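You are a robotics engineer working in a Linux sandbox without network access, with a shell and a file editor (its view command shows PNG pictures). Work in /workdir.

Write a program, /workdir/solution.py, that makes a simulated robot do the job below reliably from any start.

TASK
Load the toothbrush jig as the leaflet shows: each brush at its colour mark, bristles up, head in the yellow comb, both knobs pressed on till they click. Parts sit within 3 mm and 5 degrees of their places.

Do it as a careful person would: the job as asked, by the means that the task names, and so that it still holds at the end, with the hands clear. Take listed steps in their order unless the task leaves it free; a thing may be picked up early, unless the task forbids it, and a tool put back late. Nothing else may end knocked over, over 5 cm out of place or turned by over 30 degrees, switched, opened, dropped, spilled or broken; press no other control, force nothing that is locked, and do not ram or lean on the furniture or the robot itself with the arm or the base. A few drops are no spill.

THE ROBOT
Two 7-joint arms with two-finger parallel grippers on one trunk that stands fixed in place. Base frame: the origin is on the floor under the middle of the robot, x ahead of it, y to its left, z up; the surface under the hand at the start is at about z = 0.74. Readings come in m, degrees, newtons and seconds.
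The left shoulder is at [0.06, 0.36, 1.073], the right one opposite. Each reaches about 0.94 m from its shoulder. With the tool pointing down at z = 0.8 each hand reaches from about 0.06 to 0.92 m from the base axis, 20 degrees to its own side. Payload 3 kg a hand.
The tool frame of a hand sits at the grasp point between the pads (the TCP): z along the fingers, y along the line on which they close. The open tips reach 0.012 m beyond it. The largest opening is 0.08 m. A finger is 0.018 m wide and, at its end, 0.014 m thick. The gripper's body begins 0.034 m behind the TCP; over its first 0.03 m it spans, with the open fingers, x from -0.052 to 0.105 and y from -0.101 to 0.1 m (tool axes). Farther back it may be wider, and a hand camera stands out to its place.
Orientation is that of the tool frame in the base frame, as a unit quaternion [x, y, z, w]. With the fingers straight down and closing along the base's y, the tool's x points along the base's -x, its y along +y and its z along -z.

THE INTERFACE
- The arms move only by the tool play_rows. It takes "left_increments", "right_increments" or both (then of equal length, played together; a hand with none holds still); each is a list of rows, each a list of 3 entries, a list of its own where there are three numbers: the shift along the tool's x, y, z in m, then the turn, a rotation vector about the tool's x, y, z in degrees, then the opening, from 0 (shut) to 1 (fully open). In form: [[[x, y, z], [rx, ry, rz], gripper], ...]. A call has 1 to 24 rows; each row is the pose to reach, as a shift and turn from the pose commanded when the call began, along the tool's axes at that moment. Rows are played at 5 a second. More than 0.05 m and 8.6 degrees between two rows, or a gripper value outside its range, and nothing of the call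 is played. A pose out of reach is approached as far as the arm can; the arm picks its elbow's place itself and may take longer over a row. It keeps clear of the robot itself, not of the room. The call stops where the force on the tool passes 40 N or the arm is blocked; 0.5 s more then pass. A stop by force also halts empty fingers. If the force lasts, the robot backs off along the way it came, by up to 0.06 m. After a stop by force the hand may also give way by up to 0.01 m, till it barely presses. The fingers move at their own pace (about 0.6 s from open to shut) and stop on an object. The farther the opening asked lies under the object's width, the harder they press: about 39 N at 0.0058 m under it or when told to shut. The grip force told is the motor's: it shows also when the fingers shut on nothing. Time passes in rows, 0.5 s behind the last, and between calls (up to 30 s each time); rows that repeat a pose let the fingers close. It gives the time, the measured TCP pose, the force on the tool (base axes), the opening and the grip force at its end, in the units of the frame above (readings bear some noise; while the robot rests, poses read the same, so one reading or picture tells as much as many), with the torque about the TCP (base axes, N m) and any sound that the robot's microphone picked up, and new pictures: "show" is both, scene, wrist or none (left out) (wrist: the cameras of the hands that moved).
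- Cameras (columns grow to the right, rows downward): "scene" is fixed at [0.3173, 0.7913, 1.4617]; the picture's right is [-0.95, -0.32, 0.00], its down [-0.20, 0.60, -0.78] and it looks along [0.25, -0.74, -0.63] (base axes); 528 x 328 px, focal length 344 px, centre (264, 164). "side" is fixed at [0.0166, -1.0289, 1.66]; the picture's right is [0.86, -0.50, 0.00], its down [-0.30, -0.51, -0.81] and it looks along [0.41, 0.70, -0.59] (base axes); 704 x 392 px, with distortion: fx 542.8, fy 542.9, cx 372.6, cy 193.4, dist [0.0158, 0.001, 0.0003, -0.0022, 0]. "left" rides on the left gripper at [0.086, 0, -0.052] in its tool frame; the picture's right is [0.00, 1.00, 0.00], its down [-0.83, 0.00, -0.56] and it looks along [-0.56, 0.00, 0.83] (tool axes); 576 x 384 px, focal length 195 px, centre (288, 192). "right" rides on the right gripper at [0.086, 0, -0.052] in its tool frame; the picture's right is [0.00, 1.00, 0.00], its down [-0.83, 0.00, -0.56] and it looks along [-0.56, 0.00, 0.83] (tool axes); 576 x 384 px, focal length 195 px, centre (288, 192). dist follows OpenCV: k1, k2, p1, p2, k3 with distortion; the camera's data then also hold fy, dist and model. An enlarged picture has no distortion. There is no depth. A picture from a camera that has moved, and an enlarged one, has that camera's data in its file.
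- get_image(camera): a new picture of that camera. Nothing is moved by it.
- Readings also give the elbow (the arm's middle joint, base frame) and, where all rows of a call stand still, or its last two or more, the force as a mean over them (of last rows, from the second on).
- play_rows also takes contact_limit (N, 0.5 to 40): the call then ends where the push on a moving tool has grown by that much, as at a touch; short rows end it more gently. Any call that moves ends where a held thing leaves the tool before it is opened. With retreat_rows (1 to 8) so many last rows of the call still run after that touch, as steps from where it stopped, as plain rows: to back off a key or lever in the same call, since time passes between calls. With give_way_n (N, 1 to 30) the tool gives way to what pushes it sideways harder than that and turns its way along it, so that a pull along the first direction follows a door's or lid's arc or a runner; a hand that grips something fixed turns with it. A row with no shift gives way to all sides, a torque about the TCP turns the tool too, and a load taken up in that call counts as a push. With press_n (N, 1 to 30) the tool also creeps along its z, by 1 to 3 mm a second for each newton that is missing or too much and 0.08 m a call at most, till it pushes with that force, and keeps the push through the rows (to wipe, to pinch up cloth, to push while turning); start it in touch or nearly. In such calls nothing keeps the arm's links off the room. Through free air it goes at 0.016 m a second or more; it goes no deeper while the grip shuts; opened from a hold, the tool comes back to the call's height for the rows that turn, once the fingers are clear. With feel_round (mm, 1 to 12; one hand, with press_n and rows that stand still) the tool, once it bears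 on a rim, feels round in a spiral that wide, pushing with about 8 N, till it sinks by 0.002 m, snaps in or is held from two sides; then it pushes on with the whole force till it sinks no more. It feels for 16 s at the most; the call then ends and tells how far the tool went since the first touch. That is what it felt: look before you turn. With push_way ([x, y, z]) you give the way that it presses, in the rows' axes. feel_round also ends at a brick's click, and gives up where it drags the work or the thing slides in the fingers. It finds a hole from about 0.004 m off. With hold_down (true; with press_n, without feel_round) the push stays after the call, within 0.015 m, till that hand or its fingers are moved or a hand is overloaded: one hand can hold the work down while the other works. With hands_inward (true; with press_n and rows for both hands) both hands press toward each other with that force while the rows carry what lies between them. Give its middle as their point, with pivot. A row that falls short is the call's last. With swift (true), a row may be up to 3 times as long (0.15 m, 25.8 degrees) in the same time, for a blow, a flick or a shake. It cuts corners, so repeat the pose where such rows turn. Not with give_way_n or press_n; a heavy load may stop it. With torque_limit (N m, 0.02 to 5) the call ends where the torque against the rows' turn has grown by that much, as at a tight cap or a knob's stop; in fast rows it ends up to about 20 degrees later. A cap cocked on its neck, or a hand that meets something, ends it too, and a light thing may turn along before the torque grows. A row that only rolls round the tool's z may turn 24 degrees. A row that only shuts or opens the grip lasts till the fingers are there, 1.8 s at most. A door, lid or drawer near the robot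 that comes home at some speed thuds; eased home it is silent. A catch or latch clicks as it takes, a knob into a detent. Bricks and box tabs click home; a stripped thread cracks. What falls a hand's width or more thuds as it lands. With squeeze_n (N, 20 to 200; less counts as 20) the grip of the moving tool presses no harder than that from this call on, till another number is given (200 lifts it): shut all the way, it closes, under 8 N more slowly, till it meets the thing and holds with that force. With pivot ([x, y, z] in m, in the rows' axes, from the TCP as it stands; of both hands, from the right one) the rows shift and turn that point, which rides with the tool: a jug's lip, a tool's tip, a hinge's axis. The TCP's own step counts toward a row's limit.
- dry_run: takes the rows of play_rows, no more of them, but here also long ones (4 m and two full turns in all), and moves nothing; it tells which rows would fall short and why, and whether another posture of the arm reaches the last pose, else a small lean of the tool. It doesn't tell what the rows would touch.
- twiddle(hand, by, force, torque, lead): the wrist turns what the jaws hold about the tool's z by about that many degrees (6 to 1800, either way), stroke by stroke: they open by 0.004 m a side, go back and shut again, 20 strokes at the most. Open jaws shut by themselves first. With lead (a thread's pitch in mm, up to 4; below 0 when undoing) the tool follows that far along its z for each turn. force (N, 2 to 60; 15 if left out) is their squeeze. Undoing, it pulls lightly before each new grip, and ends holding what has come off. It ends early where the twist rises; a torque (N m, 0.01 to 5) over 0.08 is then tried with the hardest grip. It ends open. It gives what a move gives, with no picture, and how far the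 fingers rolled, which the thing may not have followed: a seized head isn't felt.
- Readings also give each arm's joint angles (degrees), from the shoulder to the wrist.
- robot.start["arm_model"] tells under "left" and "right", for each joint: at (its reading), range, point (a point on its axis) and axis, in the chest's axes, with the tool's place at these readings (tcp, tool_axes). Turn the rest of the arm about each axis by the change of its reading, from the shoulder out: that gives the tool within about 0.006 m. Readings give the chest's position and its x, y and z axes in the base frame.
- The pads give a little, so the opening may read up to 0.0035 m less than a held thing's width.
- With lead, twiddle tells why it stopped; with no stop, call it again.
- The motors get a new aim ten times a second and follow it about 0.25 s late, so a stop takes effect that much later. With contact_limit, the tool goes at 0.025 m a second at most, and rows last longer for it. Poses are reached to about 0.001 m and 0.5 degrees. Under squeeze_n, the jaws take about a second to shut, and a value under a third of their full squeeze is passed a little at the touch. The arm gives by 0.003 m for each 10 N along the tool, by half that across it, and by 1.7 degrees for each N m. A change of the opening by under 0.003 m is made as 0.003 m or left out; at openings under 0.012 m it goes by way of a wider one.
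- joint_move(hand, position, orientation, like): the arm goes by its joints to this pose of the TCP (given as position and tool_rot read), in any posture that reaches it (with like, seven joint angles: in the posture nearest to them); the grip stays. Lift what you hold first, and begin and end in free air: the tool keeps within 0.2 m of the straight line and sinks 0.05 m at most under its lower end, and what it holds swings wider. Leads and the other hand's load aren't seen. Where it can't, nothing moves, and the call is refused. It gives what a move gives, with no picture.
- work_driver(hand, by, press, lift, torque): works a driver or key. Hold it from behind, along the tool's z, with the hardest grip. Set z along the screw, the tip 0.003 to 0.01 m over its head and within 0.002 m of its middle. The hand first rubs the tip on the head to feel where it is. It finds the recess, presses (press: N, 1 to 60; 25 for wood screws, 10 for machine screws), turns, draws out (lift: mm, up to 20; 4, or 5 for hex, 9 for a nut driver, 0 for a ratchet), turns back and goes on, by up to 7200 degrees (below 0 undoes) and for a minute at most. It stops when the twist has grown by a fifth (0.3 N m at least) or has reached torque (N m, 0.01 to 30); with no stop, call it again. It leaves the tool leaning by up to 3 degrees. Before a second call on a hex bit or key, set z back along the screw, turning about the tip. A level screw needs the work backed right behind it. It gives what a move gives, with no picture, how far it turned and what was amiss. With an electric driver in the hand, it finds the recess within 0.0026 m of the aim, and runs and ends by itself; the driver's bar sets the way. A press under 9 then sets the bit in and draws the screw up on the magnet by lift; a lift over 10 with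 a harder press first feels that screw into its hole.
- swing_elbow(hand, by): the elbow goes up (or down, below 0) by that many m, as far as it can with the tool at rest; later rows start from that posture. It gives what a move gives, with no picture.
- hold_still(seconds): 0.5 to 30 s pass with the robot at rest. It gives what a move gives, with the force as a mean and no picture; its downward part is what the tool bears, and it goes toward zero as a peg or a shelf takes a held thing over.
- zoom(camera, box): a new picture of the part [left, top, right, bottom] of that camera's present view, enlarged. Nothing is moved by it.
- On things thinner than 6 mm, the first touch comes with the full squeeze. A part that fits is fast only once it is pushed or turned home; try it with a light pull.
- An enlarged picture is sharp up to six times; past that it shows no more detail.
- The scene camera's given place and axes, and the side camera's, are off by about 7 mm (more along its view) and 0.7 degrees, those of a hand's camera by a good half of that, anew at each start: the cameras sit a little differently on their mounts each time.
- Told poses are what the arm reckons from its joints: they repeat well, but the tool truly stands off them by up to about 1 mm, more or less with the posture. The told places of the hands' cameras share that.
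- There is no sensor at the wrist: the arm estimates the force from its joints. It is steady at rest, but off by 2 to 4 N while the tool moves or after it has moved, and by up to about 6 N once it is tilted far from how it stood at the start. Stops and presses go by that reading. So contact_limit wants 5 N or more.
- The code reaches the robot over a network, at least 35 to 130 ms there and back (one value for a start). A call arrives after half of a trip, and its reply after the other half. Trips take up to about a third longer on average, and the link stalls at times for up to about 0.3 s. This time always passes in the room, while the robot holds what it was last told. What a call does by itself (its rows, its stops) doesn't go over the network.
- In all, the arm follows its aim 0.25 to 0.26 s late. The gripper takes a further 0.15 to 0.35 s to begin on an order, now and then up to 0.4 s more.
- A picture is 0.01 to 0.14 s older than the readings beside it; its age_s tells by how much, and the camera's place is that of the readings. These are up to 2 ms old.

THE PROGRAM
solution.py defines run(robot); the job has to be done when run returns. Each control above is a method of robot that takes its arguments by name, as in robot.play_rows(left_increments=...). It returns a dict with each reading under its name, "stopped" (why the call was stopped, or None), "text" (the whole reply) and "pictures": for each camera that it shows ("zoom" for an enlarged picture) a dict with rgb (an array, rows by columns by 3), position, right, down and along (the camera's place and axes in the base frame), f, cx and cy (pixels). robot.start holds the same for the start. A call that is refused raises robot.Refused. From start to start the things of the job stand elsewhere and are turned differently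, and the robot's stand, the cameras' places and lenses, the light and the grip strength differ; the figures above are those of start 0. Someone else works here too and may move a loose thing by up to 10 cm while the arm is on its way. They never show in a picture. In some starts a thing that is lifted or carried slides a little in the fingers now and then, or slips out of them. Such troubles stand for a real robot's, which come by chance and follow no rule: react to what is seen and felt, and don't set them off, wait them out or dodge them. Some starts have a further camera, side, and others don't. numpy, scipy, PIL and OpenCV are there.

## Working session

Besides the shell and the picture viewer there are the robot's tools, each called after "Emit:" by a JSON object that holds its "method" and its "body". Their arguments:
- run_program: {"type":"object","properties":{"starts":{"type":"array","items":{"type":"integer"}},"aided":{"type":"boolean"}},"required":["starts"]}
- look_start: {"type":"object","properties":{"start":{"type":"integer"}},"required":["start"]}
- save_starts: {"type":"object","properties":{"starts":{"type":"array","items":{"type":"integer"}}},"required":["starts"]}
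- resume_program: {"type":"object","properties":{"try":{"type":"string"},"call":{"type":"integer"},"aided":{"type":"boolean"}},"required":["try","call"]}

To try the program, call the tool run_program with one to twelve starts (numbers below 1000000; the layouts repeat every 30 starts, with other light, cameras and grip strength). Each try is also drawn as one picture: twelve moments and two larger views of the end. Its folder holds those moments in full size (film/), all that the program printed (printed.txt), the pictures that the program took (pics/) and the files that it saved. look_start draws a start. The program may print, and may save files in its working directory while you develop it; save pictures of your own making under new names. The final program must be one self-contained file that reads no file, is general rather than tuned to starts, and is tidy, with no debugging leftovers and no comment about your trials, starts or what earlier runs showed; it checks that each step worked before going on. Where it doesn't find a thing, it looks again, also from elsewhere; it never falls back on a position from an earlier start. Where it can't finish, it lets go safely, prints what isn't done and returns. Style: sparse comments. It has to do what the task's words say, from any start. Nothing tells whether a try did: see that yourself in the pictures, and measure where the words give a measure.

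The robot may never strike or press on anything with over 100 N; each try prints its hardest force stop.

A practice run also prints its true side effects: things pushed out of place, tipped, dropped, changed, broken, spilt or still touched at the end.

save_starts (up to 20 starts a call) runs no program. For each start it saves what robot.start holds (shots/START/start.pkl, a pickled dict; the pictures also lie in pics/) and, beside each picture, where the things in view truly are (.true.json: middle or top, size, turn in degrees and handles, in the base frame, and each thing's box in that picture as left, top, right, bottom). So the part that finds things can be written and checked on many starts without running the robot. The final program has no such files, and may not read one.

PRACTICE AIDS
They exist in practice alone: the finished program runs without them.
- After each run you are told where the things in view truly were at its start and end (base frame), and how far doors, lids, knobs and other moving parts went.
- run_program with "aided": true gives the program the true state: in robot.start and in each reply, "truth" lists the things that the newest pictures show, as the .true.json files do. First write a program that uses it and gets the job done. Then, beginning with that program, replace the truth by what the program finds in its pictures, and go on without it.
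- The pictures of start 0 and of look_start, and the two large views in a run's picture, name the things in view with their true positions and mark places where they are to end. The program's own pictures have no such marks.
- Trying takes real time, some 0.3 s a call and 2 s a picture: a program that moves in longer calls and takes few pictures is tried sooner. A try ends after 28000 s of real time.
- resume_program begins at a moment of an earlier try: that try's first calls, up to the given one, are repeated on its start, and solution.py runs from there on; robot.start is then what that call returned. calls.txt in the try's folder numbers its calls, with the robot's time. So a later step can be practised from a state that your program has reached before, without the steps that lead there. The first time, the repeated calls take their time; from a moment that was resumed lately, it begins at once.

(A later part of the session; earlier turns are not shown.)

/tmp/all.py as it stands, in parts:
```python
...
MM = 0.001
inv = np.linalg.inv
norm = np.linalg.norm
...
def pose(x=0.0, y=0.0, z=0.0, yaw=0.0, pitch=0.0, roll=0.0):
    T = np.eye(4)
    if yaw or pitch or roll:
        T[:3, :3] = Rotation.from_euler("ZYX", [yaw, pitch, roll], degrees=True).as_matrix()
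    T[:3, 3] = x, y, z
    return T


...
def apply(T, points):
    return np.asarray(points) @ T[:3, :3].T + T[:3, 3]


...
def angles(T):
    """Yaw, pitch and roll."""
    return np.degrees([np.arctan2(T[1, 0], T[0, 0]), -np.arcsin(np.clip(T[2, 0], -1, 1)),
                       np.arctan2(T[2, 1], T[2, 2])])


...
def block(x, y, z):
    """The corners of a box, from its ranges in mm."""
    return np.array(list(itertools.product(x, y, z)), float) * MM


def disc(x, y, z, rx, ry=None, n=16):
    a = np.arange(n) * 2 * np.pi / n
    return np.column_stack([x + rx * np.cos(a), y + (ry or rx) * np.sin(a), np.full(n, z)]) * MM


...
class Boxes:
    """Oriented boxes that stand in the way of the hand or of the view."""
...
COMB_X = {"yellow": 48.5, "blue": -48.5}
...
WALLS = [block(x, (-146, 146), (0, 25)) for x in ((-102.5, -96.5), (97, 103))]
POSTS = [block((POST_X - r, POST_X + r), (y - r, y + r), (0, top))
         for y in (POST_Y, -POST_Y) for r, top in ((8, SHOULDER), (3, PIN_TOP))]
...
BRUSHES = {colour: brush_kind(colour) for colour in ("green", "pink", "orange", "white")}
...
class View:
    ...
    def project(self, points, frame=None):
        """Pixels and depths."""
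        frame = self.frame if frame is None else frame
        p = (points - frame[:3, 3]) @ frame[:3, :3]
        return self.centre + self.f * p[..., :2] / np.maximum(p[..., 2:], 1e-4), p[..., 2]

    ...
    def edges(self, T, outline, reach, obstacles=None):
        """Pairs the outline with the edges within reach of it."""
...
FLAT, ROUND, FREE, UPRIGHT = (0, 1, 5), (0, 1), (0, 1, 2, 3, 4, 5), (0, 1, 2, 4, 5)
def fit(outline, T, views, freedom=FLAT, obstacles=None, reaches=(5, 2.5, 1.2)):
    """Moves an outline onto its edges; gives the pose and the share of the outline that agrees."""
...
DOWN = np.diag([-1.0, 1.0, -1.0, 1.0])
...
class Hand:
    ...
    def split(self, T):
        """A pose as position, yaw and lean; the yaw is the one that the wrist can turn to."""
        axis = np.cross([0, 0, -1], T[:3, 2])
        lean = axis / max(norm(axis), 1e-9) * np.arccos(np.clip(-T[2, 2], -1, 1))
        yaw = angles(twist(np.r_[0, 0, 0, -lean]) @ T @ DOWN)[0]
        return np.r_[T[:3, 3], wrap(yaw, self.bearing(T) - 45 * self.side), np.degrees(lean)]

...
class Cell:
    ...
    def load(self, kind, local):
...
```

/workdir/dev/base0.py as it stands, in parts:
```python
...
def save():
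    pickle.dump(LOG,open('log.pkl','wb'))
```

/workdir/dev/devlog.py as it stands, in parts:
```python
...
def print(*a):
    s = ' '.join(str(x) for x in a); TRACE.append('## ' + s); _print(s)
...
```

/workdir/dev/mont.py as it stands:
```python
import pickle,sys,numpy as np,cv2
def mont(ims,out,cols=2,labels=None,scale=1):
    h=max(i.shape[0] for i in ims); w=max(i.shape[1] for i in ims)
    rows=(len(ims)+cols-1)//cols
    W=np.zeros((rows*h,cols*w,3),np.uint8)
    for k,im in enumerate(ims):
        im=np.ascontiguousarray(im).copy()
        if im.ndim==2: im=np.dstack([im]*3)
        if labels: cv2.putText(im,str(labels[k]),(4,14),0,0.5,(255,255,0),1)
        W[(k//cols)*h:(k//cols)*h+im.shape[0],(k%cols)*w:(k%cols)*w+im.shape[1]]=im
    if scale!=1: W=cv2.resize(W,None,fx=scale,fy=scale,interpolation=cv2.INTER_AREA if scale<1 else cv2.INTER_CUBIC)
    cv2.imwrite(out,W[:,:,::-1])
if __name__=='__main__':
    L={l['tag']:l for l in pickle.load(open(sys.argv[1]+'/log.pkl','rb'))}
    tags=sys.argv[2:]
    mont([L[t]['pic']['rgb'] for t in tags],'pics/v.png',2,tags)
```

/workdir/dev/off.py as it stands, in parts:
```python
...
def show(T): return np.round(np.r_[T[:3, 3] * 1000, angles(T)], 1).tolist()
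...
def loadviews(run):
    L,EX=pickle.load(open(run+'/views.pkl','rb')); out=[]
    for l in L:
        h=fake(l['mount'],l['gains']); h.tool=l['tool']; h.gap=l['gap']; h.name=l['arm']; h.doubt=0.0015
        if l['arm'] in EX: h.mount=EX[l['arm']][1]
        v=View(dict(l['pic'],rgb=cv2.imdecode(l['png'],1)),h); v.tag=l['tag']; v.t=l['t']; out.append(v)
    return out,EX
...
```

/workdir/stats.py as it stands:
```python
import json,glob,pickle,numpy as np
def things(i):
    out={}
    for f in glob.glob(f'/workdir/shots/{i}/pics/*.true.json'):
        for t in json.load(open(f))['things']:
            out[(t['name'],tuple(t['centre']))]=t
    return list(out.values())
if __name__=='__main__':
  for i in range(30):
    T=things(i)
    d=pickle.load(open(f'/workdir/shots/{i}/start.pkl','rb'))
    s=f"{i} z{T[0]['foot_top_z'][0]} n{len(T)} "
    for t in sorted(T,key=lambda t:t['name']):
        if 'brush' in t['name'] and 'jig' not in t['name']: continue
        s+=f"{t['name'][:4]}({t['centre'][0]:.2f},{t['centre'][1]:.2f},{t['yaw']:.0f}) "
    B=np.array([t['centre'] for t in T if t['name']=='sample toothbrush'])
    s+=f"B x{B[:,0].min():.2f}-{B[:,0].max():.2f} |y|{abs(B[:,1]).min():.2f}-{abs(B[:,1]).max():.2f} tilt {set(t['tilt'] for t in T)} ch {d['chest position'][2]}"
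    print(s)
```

View /workdir/pics/v.png

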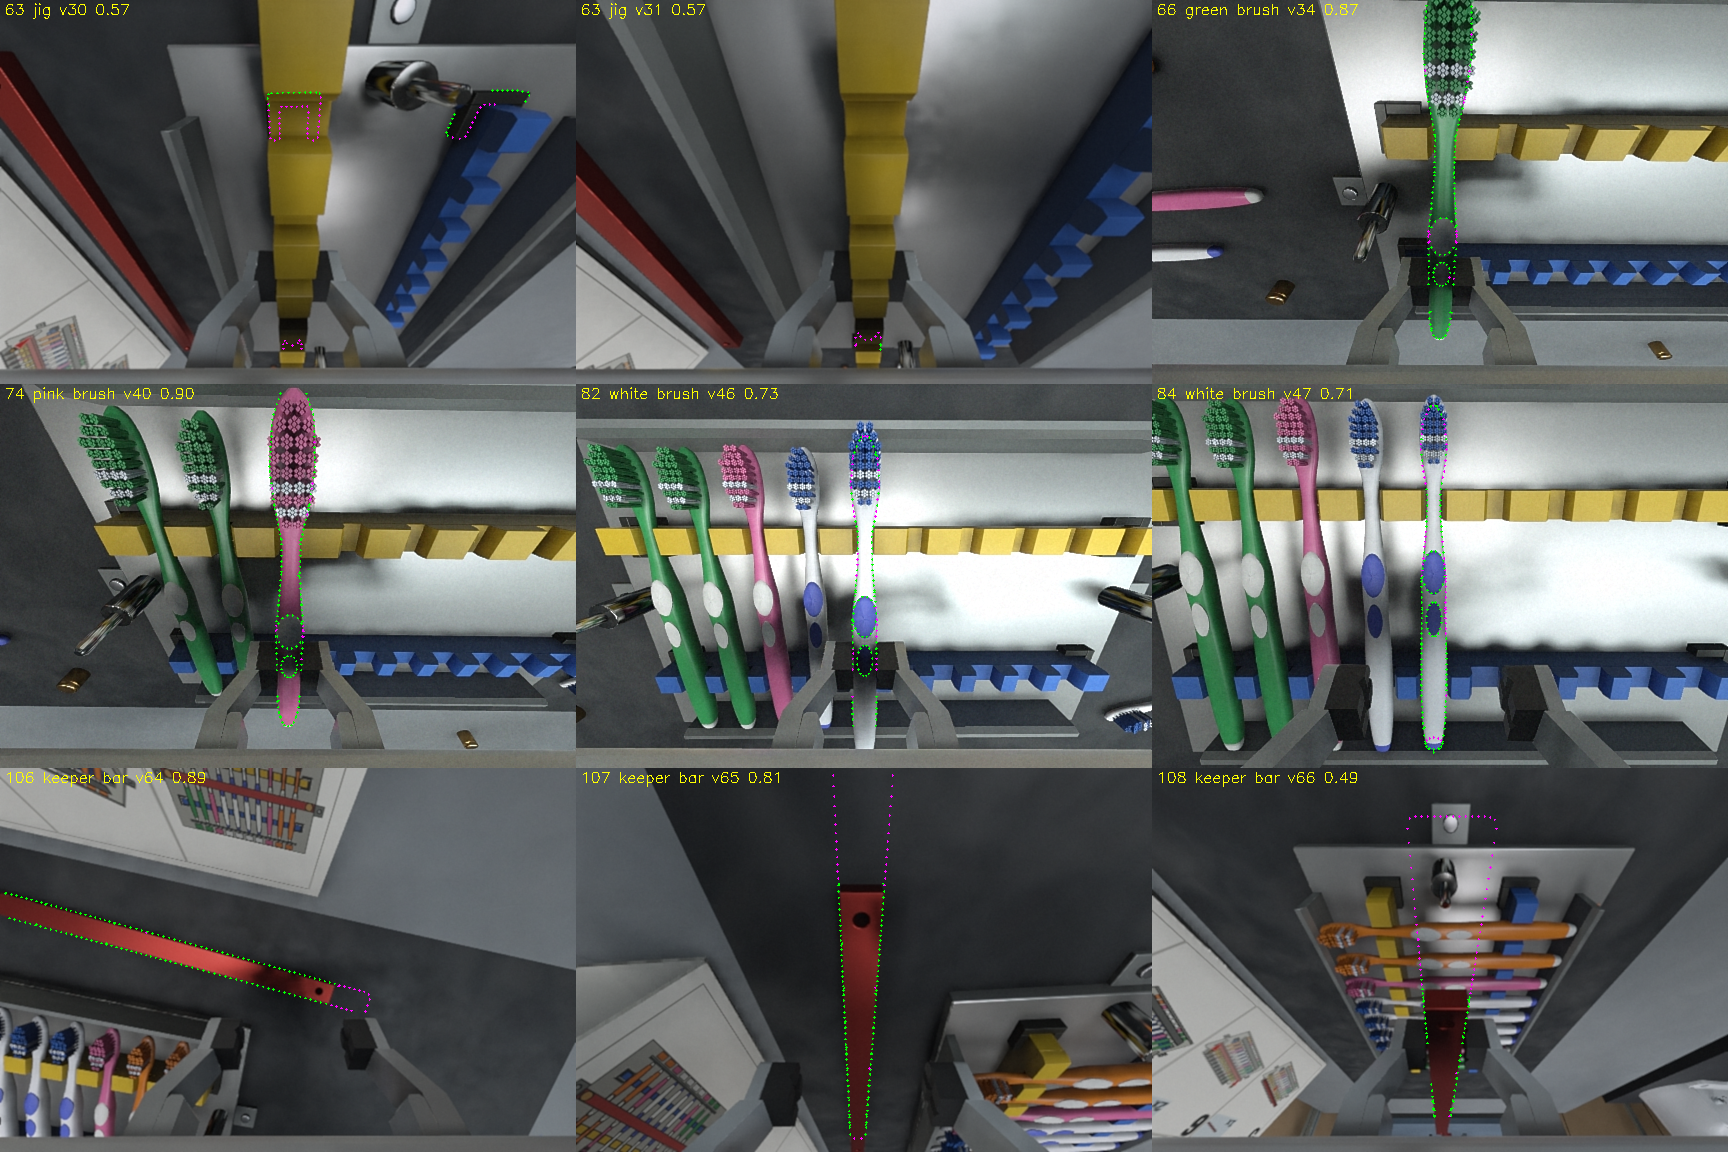

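```bash
cd /workdir/dev; cat > bm.py <<'E'
from off import *
V,EX=loadviews('/workdir/runs/012_start0'); F=EX['fits']
X=np.array([-94,-90,-82,-70,-50,-25,-5,12,27,42,55,64,76,87,92,94.])
W=np.array([2.2,4.5,5.8,6.5,7,6.6,6.1,6.2,4.7,3.4,3.2,5,6.2,5,3,1.]);TOP=np.array([6,8.3,9.6,10.4,11,11,11,11,9.3,7.2,6.2,5.5,5.3,5.2,4.8,4.]);BOT=np.array([2.5,.8,0,0,0,0,0,0,0,0,0,0,0,0,0.5,1.5])
P0=np.r_[W,TOP,BOT,[-8.5,9.5,4,10.6],[16,11,5.6,10.],[78,12.5,5.3,17.5],[-94,94,-89]]
n=len(X); a=np.radians(np.arange(15,360,30))
def model(P):
    w,t,b=P[:n],P[n:2*n],P[2*n:3*n]; q=P[3*n:]; x=X.copy(); x[0]=q[12]; x[-1]=q[13]; x[1]=q[14]
    R=[np.column_stack([np.full(12,x[i]),1.035*w[i]*np.cos(a),(t[i]+b[i])/2+(t[i]-b[i])/2*1.035*np.sin(a)])*MM for i in range(n)]
    body=[np.vstack(p) for p in zip(R,R[1:])]
    pads=[disc(q[0],0,q[3],q[1],q[2]),disc(q[4],0,q[7],q[5],q[6])]
    br=np.vstack([disc(q[8],0,z,q[9],q[10],12) for z in (5,q[11])])
    return body,pads,br
def outl(c,P):
    body,pads,br=model(P)
    return [('light',body[1:11]),('blue',pads),('blue',[body[0]]),('blue',[br])] if c=='white' else [(c,body[1:]+[br]),('not '+c,pads)]
obs=[]
B=[(i,f) for i,f in enumerate(F) if 'brush' in f['kind'] and f['views'][-1]>22]
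placed=[]
for k in range(0,len(B),3):
    (i0,s),(i1,g),(i2,c)=B[k:k+3]; col=s['kind'].split()[0]
    flat=lambda S,z: pose(S[0,3],S[1,3],z,angles(S)[0])
    obs.append([col,V[s['views'][0]],s['S'],None]); 
    T=g['T']; obs.append([col,V[g['views'][0]],T,None])
    J=EX[V[c['views'][0]].hand.name][0]
    placed.append((col,flat(c['S'],J[2,3]+0.016)))
    for col2,T2 in placed[-4:]:
        if col2!='white' or T2 is placed[-1][1]: obs.append([col2,V[c['views'][0]],T2,Boxes([(J,WALLS+POSTS)]+[(t,BRUSHES['green'].solid) for _,t in placed if t is not T2]+[(J@pose(x*MM,yaw=90),[block((-156,156),(-7,7),(0,22))]) for x in COMB_X.values()]) if T2 is not placed[-1][1] else None])
for i,f in enumerate(F):
    if 'brush' in f['kind'] and f['views'][-1]<=22 and f['a']>0.45:
        for j in f['views']: obs.append([f['kind'].split()[0],V[j],f['S'],None])
def sd(v,T,pieces,q):
    best=np.full(len(q),1e3); cam=inv(T)@v.frame
    for pc in pieces:
        px,d=v.project(pc,cam)
        if d.min()<0.012: continue
        h=px[cv2.convexHull(px.astype(np.float32),returnPoints=False)[:,0]]; e=np.roll(h,-1,0)-h; nn=e[:,::-1]*[1,-1]/(norm(e,axis=1)[:,None]+1e-9)
        best=np.minimum(best,(q@nn.T-(h*nn).sum(1)).max(1))
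    return best
P=P0.copy()
for it in range(3):
    data=[]
    for o in obs:
        col,v,T,ob=o; O=outl(col,P)
        o[2],ag=fit(O,T,[v],FLAT,ob,(3,1.5) if it==0 else (1.5,))
        for k,part in enumerate(O):
            e=v.edges(o[2],[part],1.5*MM,ob); px=v.project(apply(o[2],e.points))[0]; q=px+e.normals*(e.place-(px*e.normals).sum(1))[:,None]
            g=e.strength>0.5
            if g.sum()>2: data.append((v,o[2],col,k,q[g],e.pixel[g]))
    def res(P):
        Os={c:outl(c,P) for c in BRUSHES}; r=[]
        for v,T,col,k,q,pix in data:
            m=sd(v,T,Os[col][k][1],q)*pix/np.hypot(0.25*MM,0.4*pix); r.append(np.sign(m)*np.sqrt(np.log1p(m*m)))
        return np.concatenate(r+[(P-P0)*1.5,[(P[-3]+P[-2])*10]])
    r=least_squares(res,P,x_scale=1,diff_step=None,jac=lambda P:np.column_stack([(res(P+0.05*e)-r0)/0.05 for r0 in [res(P)] for e in np.eye(len(P))]),max_nfev=4); P=r.x
    print(it,r.cost/len(r.fun))
np.set_printoptions(precision=1); print(X);print(P[:n]);print(P[n:2*n]);print(P[2*n:3*n]);print(P[3*n:]); np.save('bm.npy',P)
for k in range(0,len(B),3):
    for i,f in B[k+1:k+3]:
        col=f['kind'].split()[0]; S,ag=fit(outl(col,P),f['T'],[V[f['views'][0]]],UPRIGHT,None,(7,3,1.5,1)); print(col,round(ag,2),show(inv(f['T'])@S)[:5],end=' | ')
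    print()
E
time python3 bm.py
```

```text
0 0.34788597675358846
1 0.34349879713949555
2 0.340979857656462
[-94. -90. -82. -70. -50. -25.  -5.  12.  27.  42.  55.  64.  76.  87.  92.  94.]
[4.4 5.2 6.  6.8 7.2 7.  5.9 6.5 4.7 3.4 3.1 4.7 6.7 5.7 3.7 1.1]
[ 8.2  8.6 10.1 11.7 11.5 12.4 11.6 11.7  9.9  7.1  7.   8.3  6.1  6.7  5.7  4. ]
[ 2.   2.9 -0.  -1.1 -0.3 -1.6 -1.3 -0.4  0.1  2.8  1.3 -0.3  1.   0.6  1.2  2. ]
[ -8.9   9.6   4.   10.4  15.4  11.1   5.8  10.1  78.1  13.3   5.4  17.3 -94.4  94.3 -88.4]
green 0.89 [-0.7, -1.6, 0.3, -0.4, 0.4] | green 0.9 [0.7, 0.4, -0.2, 0.1, -0.0] | 
green 0.83 [-0.2, -0.2, -0.9, -0.3, 0.4] | green 0.88 [-0.1, 1.2, -0.1, 0.5, 0.2] | 
pink 0.91 [0.6, -1.2, 1.1, -0.1, -0.1] | pink 0.92 [0.9, 0.3, -0.1, -0.1, 0.2] | 
white 0.78 [0.3, -1.2, 0.8, -0.1, -0.1] | white 0.82 [-0.6, -0.3, -0.5, -0.2, 0.3] | 
white 0.75 [0.6, -1.2, 1.2, 0.4, 0.1] | white 0.71 [1.0, 0.4, -0.4, 0.2, 0.2] | 
white 0.83 [0.9, -0.7, 1.0, 0.2, -2.0] | white 0.93 [1.3, 0.5, 0.2, 0.0, -2.2] | 
white 0.79 [0.2, 0.6, -0.1, 0.1, 0.1] | white 0.85 [0.4, -0.0, 0.1, 0.1, 0.3] | 
pink 0.87 [1.6, -0.3, 0.5, 0.3, -0.8] | pink 0.92 [2.8, 0.3, 0.5, -0.1, -0.3] | 
orange 0.91 [1.5, -0.9, 0.5, 0.2, 0.2] | orange 0.89 [3.0, 0.2, -1.4, 0.2, -1.0] | 
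orange 0.89 [2.3, -0.2, -0.2, 0.1, 0.2] | orange 0.85 [4.4, 0.1, -0.1, 0.1, -0.6] | 
real	0m36.077s
user	0m37.951s
sys	0m0.211s
```

```bash
cd /workdir; grep -B2 -A1 '^#  off' runs/012_start0/trace.txt | sed -E 's/ q \[[^]]*\]//; s/, /,/g; s/the force on the tool changed.*/TOUCH/' | cut -c1-250 | sed -n '1,48p'
```

```text
90.2 r [633.6,-49.6,773.8] [90.1,-0.0,0.2] gap 13.9 grip 39.2 F [0.6,-0.2,0.3] M [0.08,-0.04,0.15] v26 
91.4 r [633.6,-49.6,770.7] [90.6,0.2,0.2] gap 13.9 grip 38.7 F [-1.3,-1.6,0.1] M [0.26,-0.24,0.07] v26 stopped in row 1 (right hand): TOUCH
#  off [-0.15,-0.3,8.22,0.03,-0.14,0.16]
95.8 r [634.1,-50.0,767.1] [90.3,0.4,0.1] gap 13.9 grip 39.0 F [-0.3,-1.7,3.1] M [0.21,-0.01,0.14] v26 
#  off [0.7,0.37,4.62,0.11,-0.38,0.08]
100.2 r [634.6,-50.4,763.0] [90.2,-0.5,-0.0] gap 13.9 grip 39.0 F [3.6,-0.7,1.1] M [-0.33,-0.1,-0.08] v26 
#  off [0.07,-0.14,0.52,-0.05,0.51,0.0]
102.3 r [634.6,-50.4,762.9] [90.1,-0.6,-0.0] gap 23.8 grip 0.1 F [-0.5,-0.7,0.8] M [0.05,-0.06,0.08] v26 
--
126.0 l [500.7,123.6,762.1] [-90.0,-0.3,-0.2] gap 13.9 grip 39.3 F [-0.2,0.1,0.3] M [0.26,-0.1,0.17] v29 
127.3 l [499.4,124.7,754.7] [-90.4,-0.6,0.0] gap 13.9 grip 39.3 F [0.3,0.2,1.1] M [0.01,-0.05,-0.06] v29 stopped in row 2 (left hand): TOUCH
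#  off [0.63,1.15,0.49,-0.22,-0.03,-0.0]
128.5 l [499.5,124.7,754.7] [-90.4,-0.6,0.0] gap 23.8 grip 0.0 F [0.2,0.6,0.5] M [-0.15,-0.06,0.0] v29 
--
152.1 r [730.1,-49.4,775.2] [90.2,0.5,-0.3] gap 13.9 grip 39.0 F [-0.3,-1.0,-0.4] M [0.18,-0.12,0.06] v32 
153.4 r [730.5,-49.4,771.9] [90.1,0.4,-0.4] gap 13.9 grip 39.1 F [-1.0,-0.6,0.8] M [-0.09,-0.18,0.11] v32 stopped in row 2 (right hand): TOUCH
#  off [0.22,-0.94,8.31,0.13,-0.15,-0.41]
157.8 r [731.7,-49.6,764.1] [90.1,0.3,-0.6] gap 13.9 grip 39.1 F [3.0,0.1,2.6] M [0.04,0.02,0.05] v32 
#  off [-1.02,-2.2,0.52,-0.47,-0.07,-0.65]
159.4 r [731.7,-49.6,764.1] [90.1,0.2,-0.4] gap 23.8 grip 0.0 F [-0.5,-0.3,2.0] M [0.13,0.02,0.06] v32 
--
181.1 l [665.8,80.6,789.8] [-179.8,-0.0,0.2] gap 11.6 grip 39.1 F [0.2,-0.4,0.8] M [0.13,-0.31,-0.02] v35 
182.4 l [666.5,81.0,780.9] [-179.3,-0.0,0.3] gap 11.6 grip 38.6 F [0.8,-0.3,1.5] M [-0.11,-0.22,0.02] v35 stopped in row 2 (left hand): TOUCH
#  off [0.6,0.23,4.48,0.12,-0.2,0.0]
183.8 l [666.3,80.9,781.0] [-179.3,-0.0,0.3] gap 15.7 grip 0.0 F [-0.1,0.2,0.7] M [-0.08,-0.32,0.02] v35 
--
207.9 r [673.5,50.6,791.1] [179.8,-0.1,0.3] gap 11.0 grip 39.3 F [0.1,0.0,1.0] M [0.1,-0.11,-0.11] v38 
209.4 r [675.3,51.8,779.5] [180.3,-0.1,0.3] gap 11.0 grip 38.9 F [-0.3,-0.3,0.3] M [-0.03,-0.11,-0.04] v38 stopped in row 2 (right hand): TOUCH
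#  off [1.46,0.57,2.14,0.17,-0.1,-0.11]
210.7 r [675.1,51.7,780.0] [180.3,-0.1,0.3] gap 14.2 grip 0.0 F [-0.7,0.5,0.1] M [-0.1,-0.05,-0.08] v38 
--
235.3 l [672.1,22.9,789.0] [-180.1,-0.1,0.8] gap 11.3 grip 38.5 F [0.1,1.5,1.3] M [-0.13,-0.11,0.04] v41 
236.7 l [672.7,23.7,781.4] [-180.1,-0.2,0.9] gap 11.3 grip 39.4 F [1.3,-0.3,1.3] M [-0.04,-0.02,0.11] v41 stopped in row 2 (left hand): TOUCH
#  off [0.45,0.35,5.12,-0.23,0.11,-0.23]
238.0 l [672.6,23.7,781.4] [-180.1,-0.2,0.9] gap 15.1 grip 0.0 F [-0.8,0.5,1.1] M [-0.05,-0.25,-0.04] v41 
--
255.8 l [673.9,-4.6,789.6] [-180.1,-0.2,0.5] gap 11.3 grip 38.8 F [-0.6,-0.5,0.7] M [0.23,-0.24,-0.12] v44 
257.4 l [674.2,-5.5,778.4] [-180.1,-0.3,0.3] gap 11.3 grip 38.7 F [-1.1,0.6,0.7] M [0.1,-0.39,0.13] v44 stopped in row 2 (left hand): TOUCH
#  off [0.4,-0.21,1.06,-0.18,-0.05,-0.34]
258.7 l [674.2,-5.6,778.4] [-180.0,-0.2,0.3] gap 15.1 grip 0.1 F [-1.0,0.8,0.4] M [0.1,-0.4,0.12] v44 
--
274.8 l [673.2,-35.4,794.1] [-180.1,0.2,-17.8] gap 11.3 grip 39.5 F [-0.3,-0.3,1.6] M [0.08,-0.14,0.0] v47 
276.4 l [673.2,-35.3,781.2] [-180.2,-0.0,-18.3] gap 11.3 grip 38.3 F [0.4,1.2,2.9] M [-0.07,-0.06,0.18] v47 stopped in row 2 (left hand): TOUCH
#  off [-0.12,-0.26,1.0,0.09,-0.3,0.03]
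277.7 l [673.2,-35.3,781.2] [-180.2,-0.0,-18.3] gap 15.4 grip 0.1 F [0.3,0.7,1.7] M [0.05,-0.12,0.18] v47 
--
303.8 r [674.8,-63.9,791.1] [-0.3,0.1,-2.2] gap 11.3 grip 38.9 F [0.1,-0.2,1.1] M [-0.04,-0.01,0.21] v50 
305.4 r [675.7,-63.6,779.4] [-0.7,-0.5,-2.2] gap 11.3 grip 39.2 F [0.0,-1.3,1.3] M [0.12,-0.08,0.19] v50 stopped in row 2 (right hand): TOUCH
```

```bash
cd /workdir/dev; grep -m1 -o 'the force on the tool changed.*' ../runs/012_start0/trace.txt; cat > t1.py <<'E'
from off import *
V,EX=loadviews('../runs/012_start0')
cam={}
import pickle
for arm in ('left','right'):
    C=[inv(v.tool)@v.told for v in V if v.hand.name==arm]; c0=np.median(C,0); print(arm,c0[:3,3], 'mount',show(EX[arm][1]))
    print([(V.index(v),(inv(v.tool)@v.told@inv(c0))[:3,3].__mul__(1000).round(1).tolist()) for v in V[23:48] if v.hand.name==arm])
E
python3 t1.py
```

```text
the force on the tool changed by as much as was asked; the commanded pose now lies on the row's line, as far along as the tool got
left [ 0.086 -0.001 -0.052] mount [-0.8, -3.4, -5.3, -0.3, 0.1, 0.5]
[(27, [-0.4, 0.2, -0.5]), (28, [-0.7, 0.5, 0.0]), (33, [-0.0, -0.1, 0.2]), (34, [-0.2, 1.8, -0.1]), (35, [-0.0, 1.5, 0.0]), (39, [-0.2, -0.1, -0.2]), (40, [-0.2, 1.7, -0.0]), (41, [0.0, 1.8, 0.3]), (42, [-0.3, -0.1, 0.1]), (43, [-0.1, 1.6, 0.0]), (44, [-0.1, 1.7, -0.0]), (45, [-0.4, 1.3, -0.0]), (46, [-0.2, 1.9, -0.4]), (47, [-0.5, 1.8, -0.2])]
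right [ 0.086 -0.    -0.051] mount [-3.4, 1.9, 2.2, 0.1, 0.3, 0.2]
[(23, [0.2, -0.2, 0.1]), (24, [0.2, 0.1, -0.1]), (25, [0.1, -0.2, 0.2]), (26, [-0.0, -0.3, -0.2]), (29, [0.2, -0.2, -0.0]), (30, [-0.1, -0.6, -0.0]), (31, [0.1, -0.1, -0.1]), (32, [0.1, -0.1, 0.0]), (36, [-0.2, 0.1, 0.1]), (37, [0.6, 0.7, 0.1]), (38, [0.6, -0.1, -0.3])]
```

```bash
cd /workdir/dev; cat > t1.py <<'E'
from off import *
V,EX=loadviews('../runs/012_start0')
for arm in ('left','right'):
    C=[inv(v.tool)@v.told for v in V if v.hand.name==arm]; c0=C[0]
    for v in V[:60]:
        if v.hand.name==arm and V.index(v)%2==0:
            c=inv(v.tool)@v.told; print(arm[0],V.index(v),(c[:3,3]*1000).round(1),Rotation.from_matrix(c[:3,:3]@c0[:3,:3].T).as_rotvec(degrees=True).round(2),(v.tool[:3,3]*1000).round(0),round(angles(v.tool@DOWN)[0]),(v.tool[:3,:3]@(c[:3,3]-[0.086,0,-0.052])*1000).round(1))
E
python3 t1.py
```

```text
l 0 [ 86.7  -0.7 -51.9] [0. 0. 0.] [ 532.  154. 1055.] 0 [-0.7 -0.7 -0.1]
l 2 [ 86.9  -1.  -52. ] [ 0.09 -0.12 -0.12] [ 579.   80. 1000.] 0 [-0.9 -1.   0. ]
l 4 [ 86.9  -0.9 -51.8] [ 0.07 -0.09  0.02] [680.  -1. 901.] 0 [-0.9 -0.9 -0.2]
l 6 [ 86.8  -1.3 -52.1] [-0.05  0.1  -0.05] [610.  51. 870.] 0 [-0.8 -1.3 -0.3]
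l 8 [ 85.4  -0.7 -51.7] [-0.03 -0.07 -0.01] [741.  80. 890.] -90 [-0.7 -0.6 -0.3]
l 10 [ 85.4  -0.8 -51.7] [-0.04 -0.07 -0.04] [741.  80. 890.] -90 [-0.8 -0.6 -0.3]
l 12 [ 87.   -0.9 -51.9] [ 0.02  0.1  -0.03] [ 430.  199. 1000.] 0 [-1.  -0.9 -0.1]
l 28 [ 85.2  -0.3 -51.9] [-0.02 -0.04 -0.06] [500. 125. 793.] -90 [-0.3 -0.8 -0.1]
l 34 [ 85.7   0.9 -51.9] [-0.15 -0.09 -0.06] [669.  80. 801.] -180 [-0.3 -0.9 -0.1]
l 40 [ 85.7   0.9 -51.9] [-0.1  -0.1  -0.05] [675.  22. 800.] -180 [-0.3 -0.9 -0.1]
l 42 [ 85.6  -0.8 -51.8] [-0.02 -0.   -0.02] [618. 353. 808.] -86 [-0.7 -0.5 -0.2]
l 44 [ 85.8   0.8 -51.9] [-0.03 -0.04 -0.12] [674.  -6. 833.] 180 [-0.2 -0.8 -0.1]
l 46 [ 85.8   1.1 -52.3] [-0.06 -0.08 -0.08] [673. -36. 803.] 180 [-0.3 -1.1  0.2]
l 58 [ 86.6  -1.1 -52.3] [ 0.03 -0.01 -0.11] [ 675. -152.  800.] 0 [-0.7 -1.1  0.2]
r 14 [ 86.1  -0.  -50.5] [0.01 0.   0.03] [ 681. -101.  900.] 0 [-0.1 -0.  -1.5]
r 16 [ 86.2   0.1 -50.9] [-0.08  0.14 -0.08] [ 610. -150.  870.] 0 [ 0.3  0.1 -1.1]
r 18 [ 86.1  -0.5 -51.2] [-0.08 -0.01 -0.08] [ 740. -181.  890.] 90 [ 0.5 -0.1 -0.8]
r 20 [ 86.1  -0.4 -51.2] [-0.07 -0.02 -0.05] [ 740. -181.  890.] 90 [ 0.4 -0.1 -0.8]
r 22 [ 85.5  -0.3 -51.1] [-0.02  0.03 -0.05] [ 429. -301. 1000.] 0 [ 0.5 -0.3 -0.9]
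r 24 [ 86.4  -0.1 -51.1] [-0.13  0.01  0.03] [ 636. -140.  804.] 90 [ 0.1 -0.4 -0.9]
r 26 [ 86.2  -0.7 -51.3] [-0.17  0.03 -0.06] [633. -50. 817.] 91 [ 0.7 -0.2 -0.7]
r 30 [ 86.1  -0.8 -51.2] [-0.03  0.04  0.  ] [ 731. -140.  806.] 90 [ 0.8 -0.1 -0.8]
r 32 [ 86.4  -0.4 -51. ] [-0.05 -0.05 -0.09] [731. -50. 818.] 90 [ 0.4 -0.4 -1. ]
r 36 [ 86.   -0.1 -51.1] [-0.09  0.06  0.03] [ 481. -398.  808.] 57 [ 0.1 -0.  -0.9]
r 38 [ 86.9  -0.3 -51.3] [-0.07 -0.04 -0.02] [675.  51. 835.] -180 [ 0.9  0.3 -0.7]
r 48 [ 86.4  -0.2 -51.1] [-0.1   0.07 -0.02] [ 596. -360.  807.] 114 [ 0.4 -0.3 -0.9]
r 50 [ 85.8   0.1 -50.8] [-0.1   0.02 -0.09] [676. -64. 835.] -1 [ 0.2  0.1 -1.2]
r 52 [ 87.2  -0.4 -51. ] [-0.18 -0.05 -0.09] [676. -93. 801.] 180 [ 1.2  0.4 -1. ]
r 54 [ 86.5  -0.1 -50.8] [-0.17 -0.1  -0.  ] [ 846. -362.  808.] 147 [ 0.5 -0.2 -1.2]
r 56 [ 86.2  -0.3 -50.7] [-0.03 -0.05 -0.06] [ 678. -122.  834.] 0 [-0.3 -0.3 -1.3]
```

```bash
cd /workdir/dev; python3 - <<'E'
import pickle
L,EX=pickle.load(open('../runs/012_start0/views.pkl','rb'))
for i in (8,9,10,40): print(L[i]['pic'], L[i]['tool'][:3,3])
from scipy.spatial.transform import Rotation as R
print(R.from_matrix(L[40]['tool'][:3,:3]).as_quat())
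d=pickle.load(open('../runs/009_start0/log.pkl','rb')); print(d[3]['q'],d[3]['p'])
E
```

```text
{'position': array([0.7399, 0.1646, 0.9419]), 'right': array([ 1.    ,  0.0028, -0.002 ]), 'down': array([ 0.0034, -0.8303,  0.5572]), 'along': array([-2.000e-04, -5.572e-01, -8.303e-01]), 'f': 495.0, 'cx': 502.4, 'cy': 284.6, 'age_s': 0.109} [0.7408 0.0796 0.8896]
{'position': array([0.7399, 0.1646, 0.9418]), 'right': array([ 1.    ,  0.0031, -0.0021]), 'down': array([ 0.0037, -0.8303,  0.5572]), 'along': array([ 0.    , -0.5572, -0.8303]), 'f': 841.7, 'cx': 501.6, 'cy': -220.0, 'age_s': 0.106} [0.7408 0.0796 0.8896]
{'position': array([0.7398, 0.1646, 0.9419]), 'right': array([ 1.    ,  0.0033, -0.0019]), 'down': array([ 0.0038, -0.8303,  0.5572]), 'along': array([ 3.000e-04, -5.572e-01, -8.303e-01]), 'f': 195.1, 'cx': 288.0, 'cy': 192.0, 'age_s': 0.113} [0.7408 0.0796 0.8896]
{'position': array([0.7609, 0.0216, 0.8526]), 'right': array([ 0.0067, -1.    , -0.0033]), 'down': array([-0.8284, -0.0074,  0.5602]), 'along': array([-0.5601, -0.001 , -0.8284]), 'f': 195.1, 'cx': 288.0, 'cy': 192.0, 'age_s': 0.086} [0.6754 0.0222 0.8004]
[ 0.9999915   0.00299997  0.00199998 -0.00199998]
[-0.66302984  0.66502993  0.2400108   0.24601107] [ 0.5005 -0.2003  1.0001]
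```

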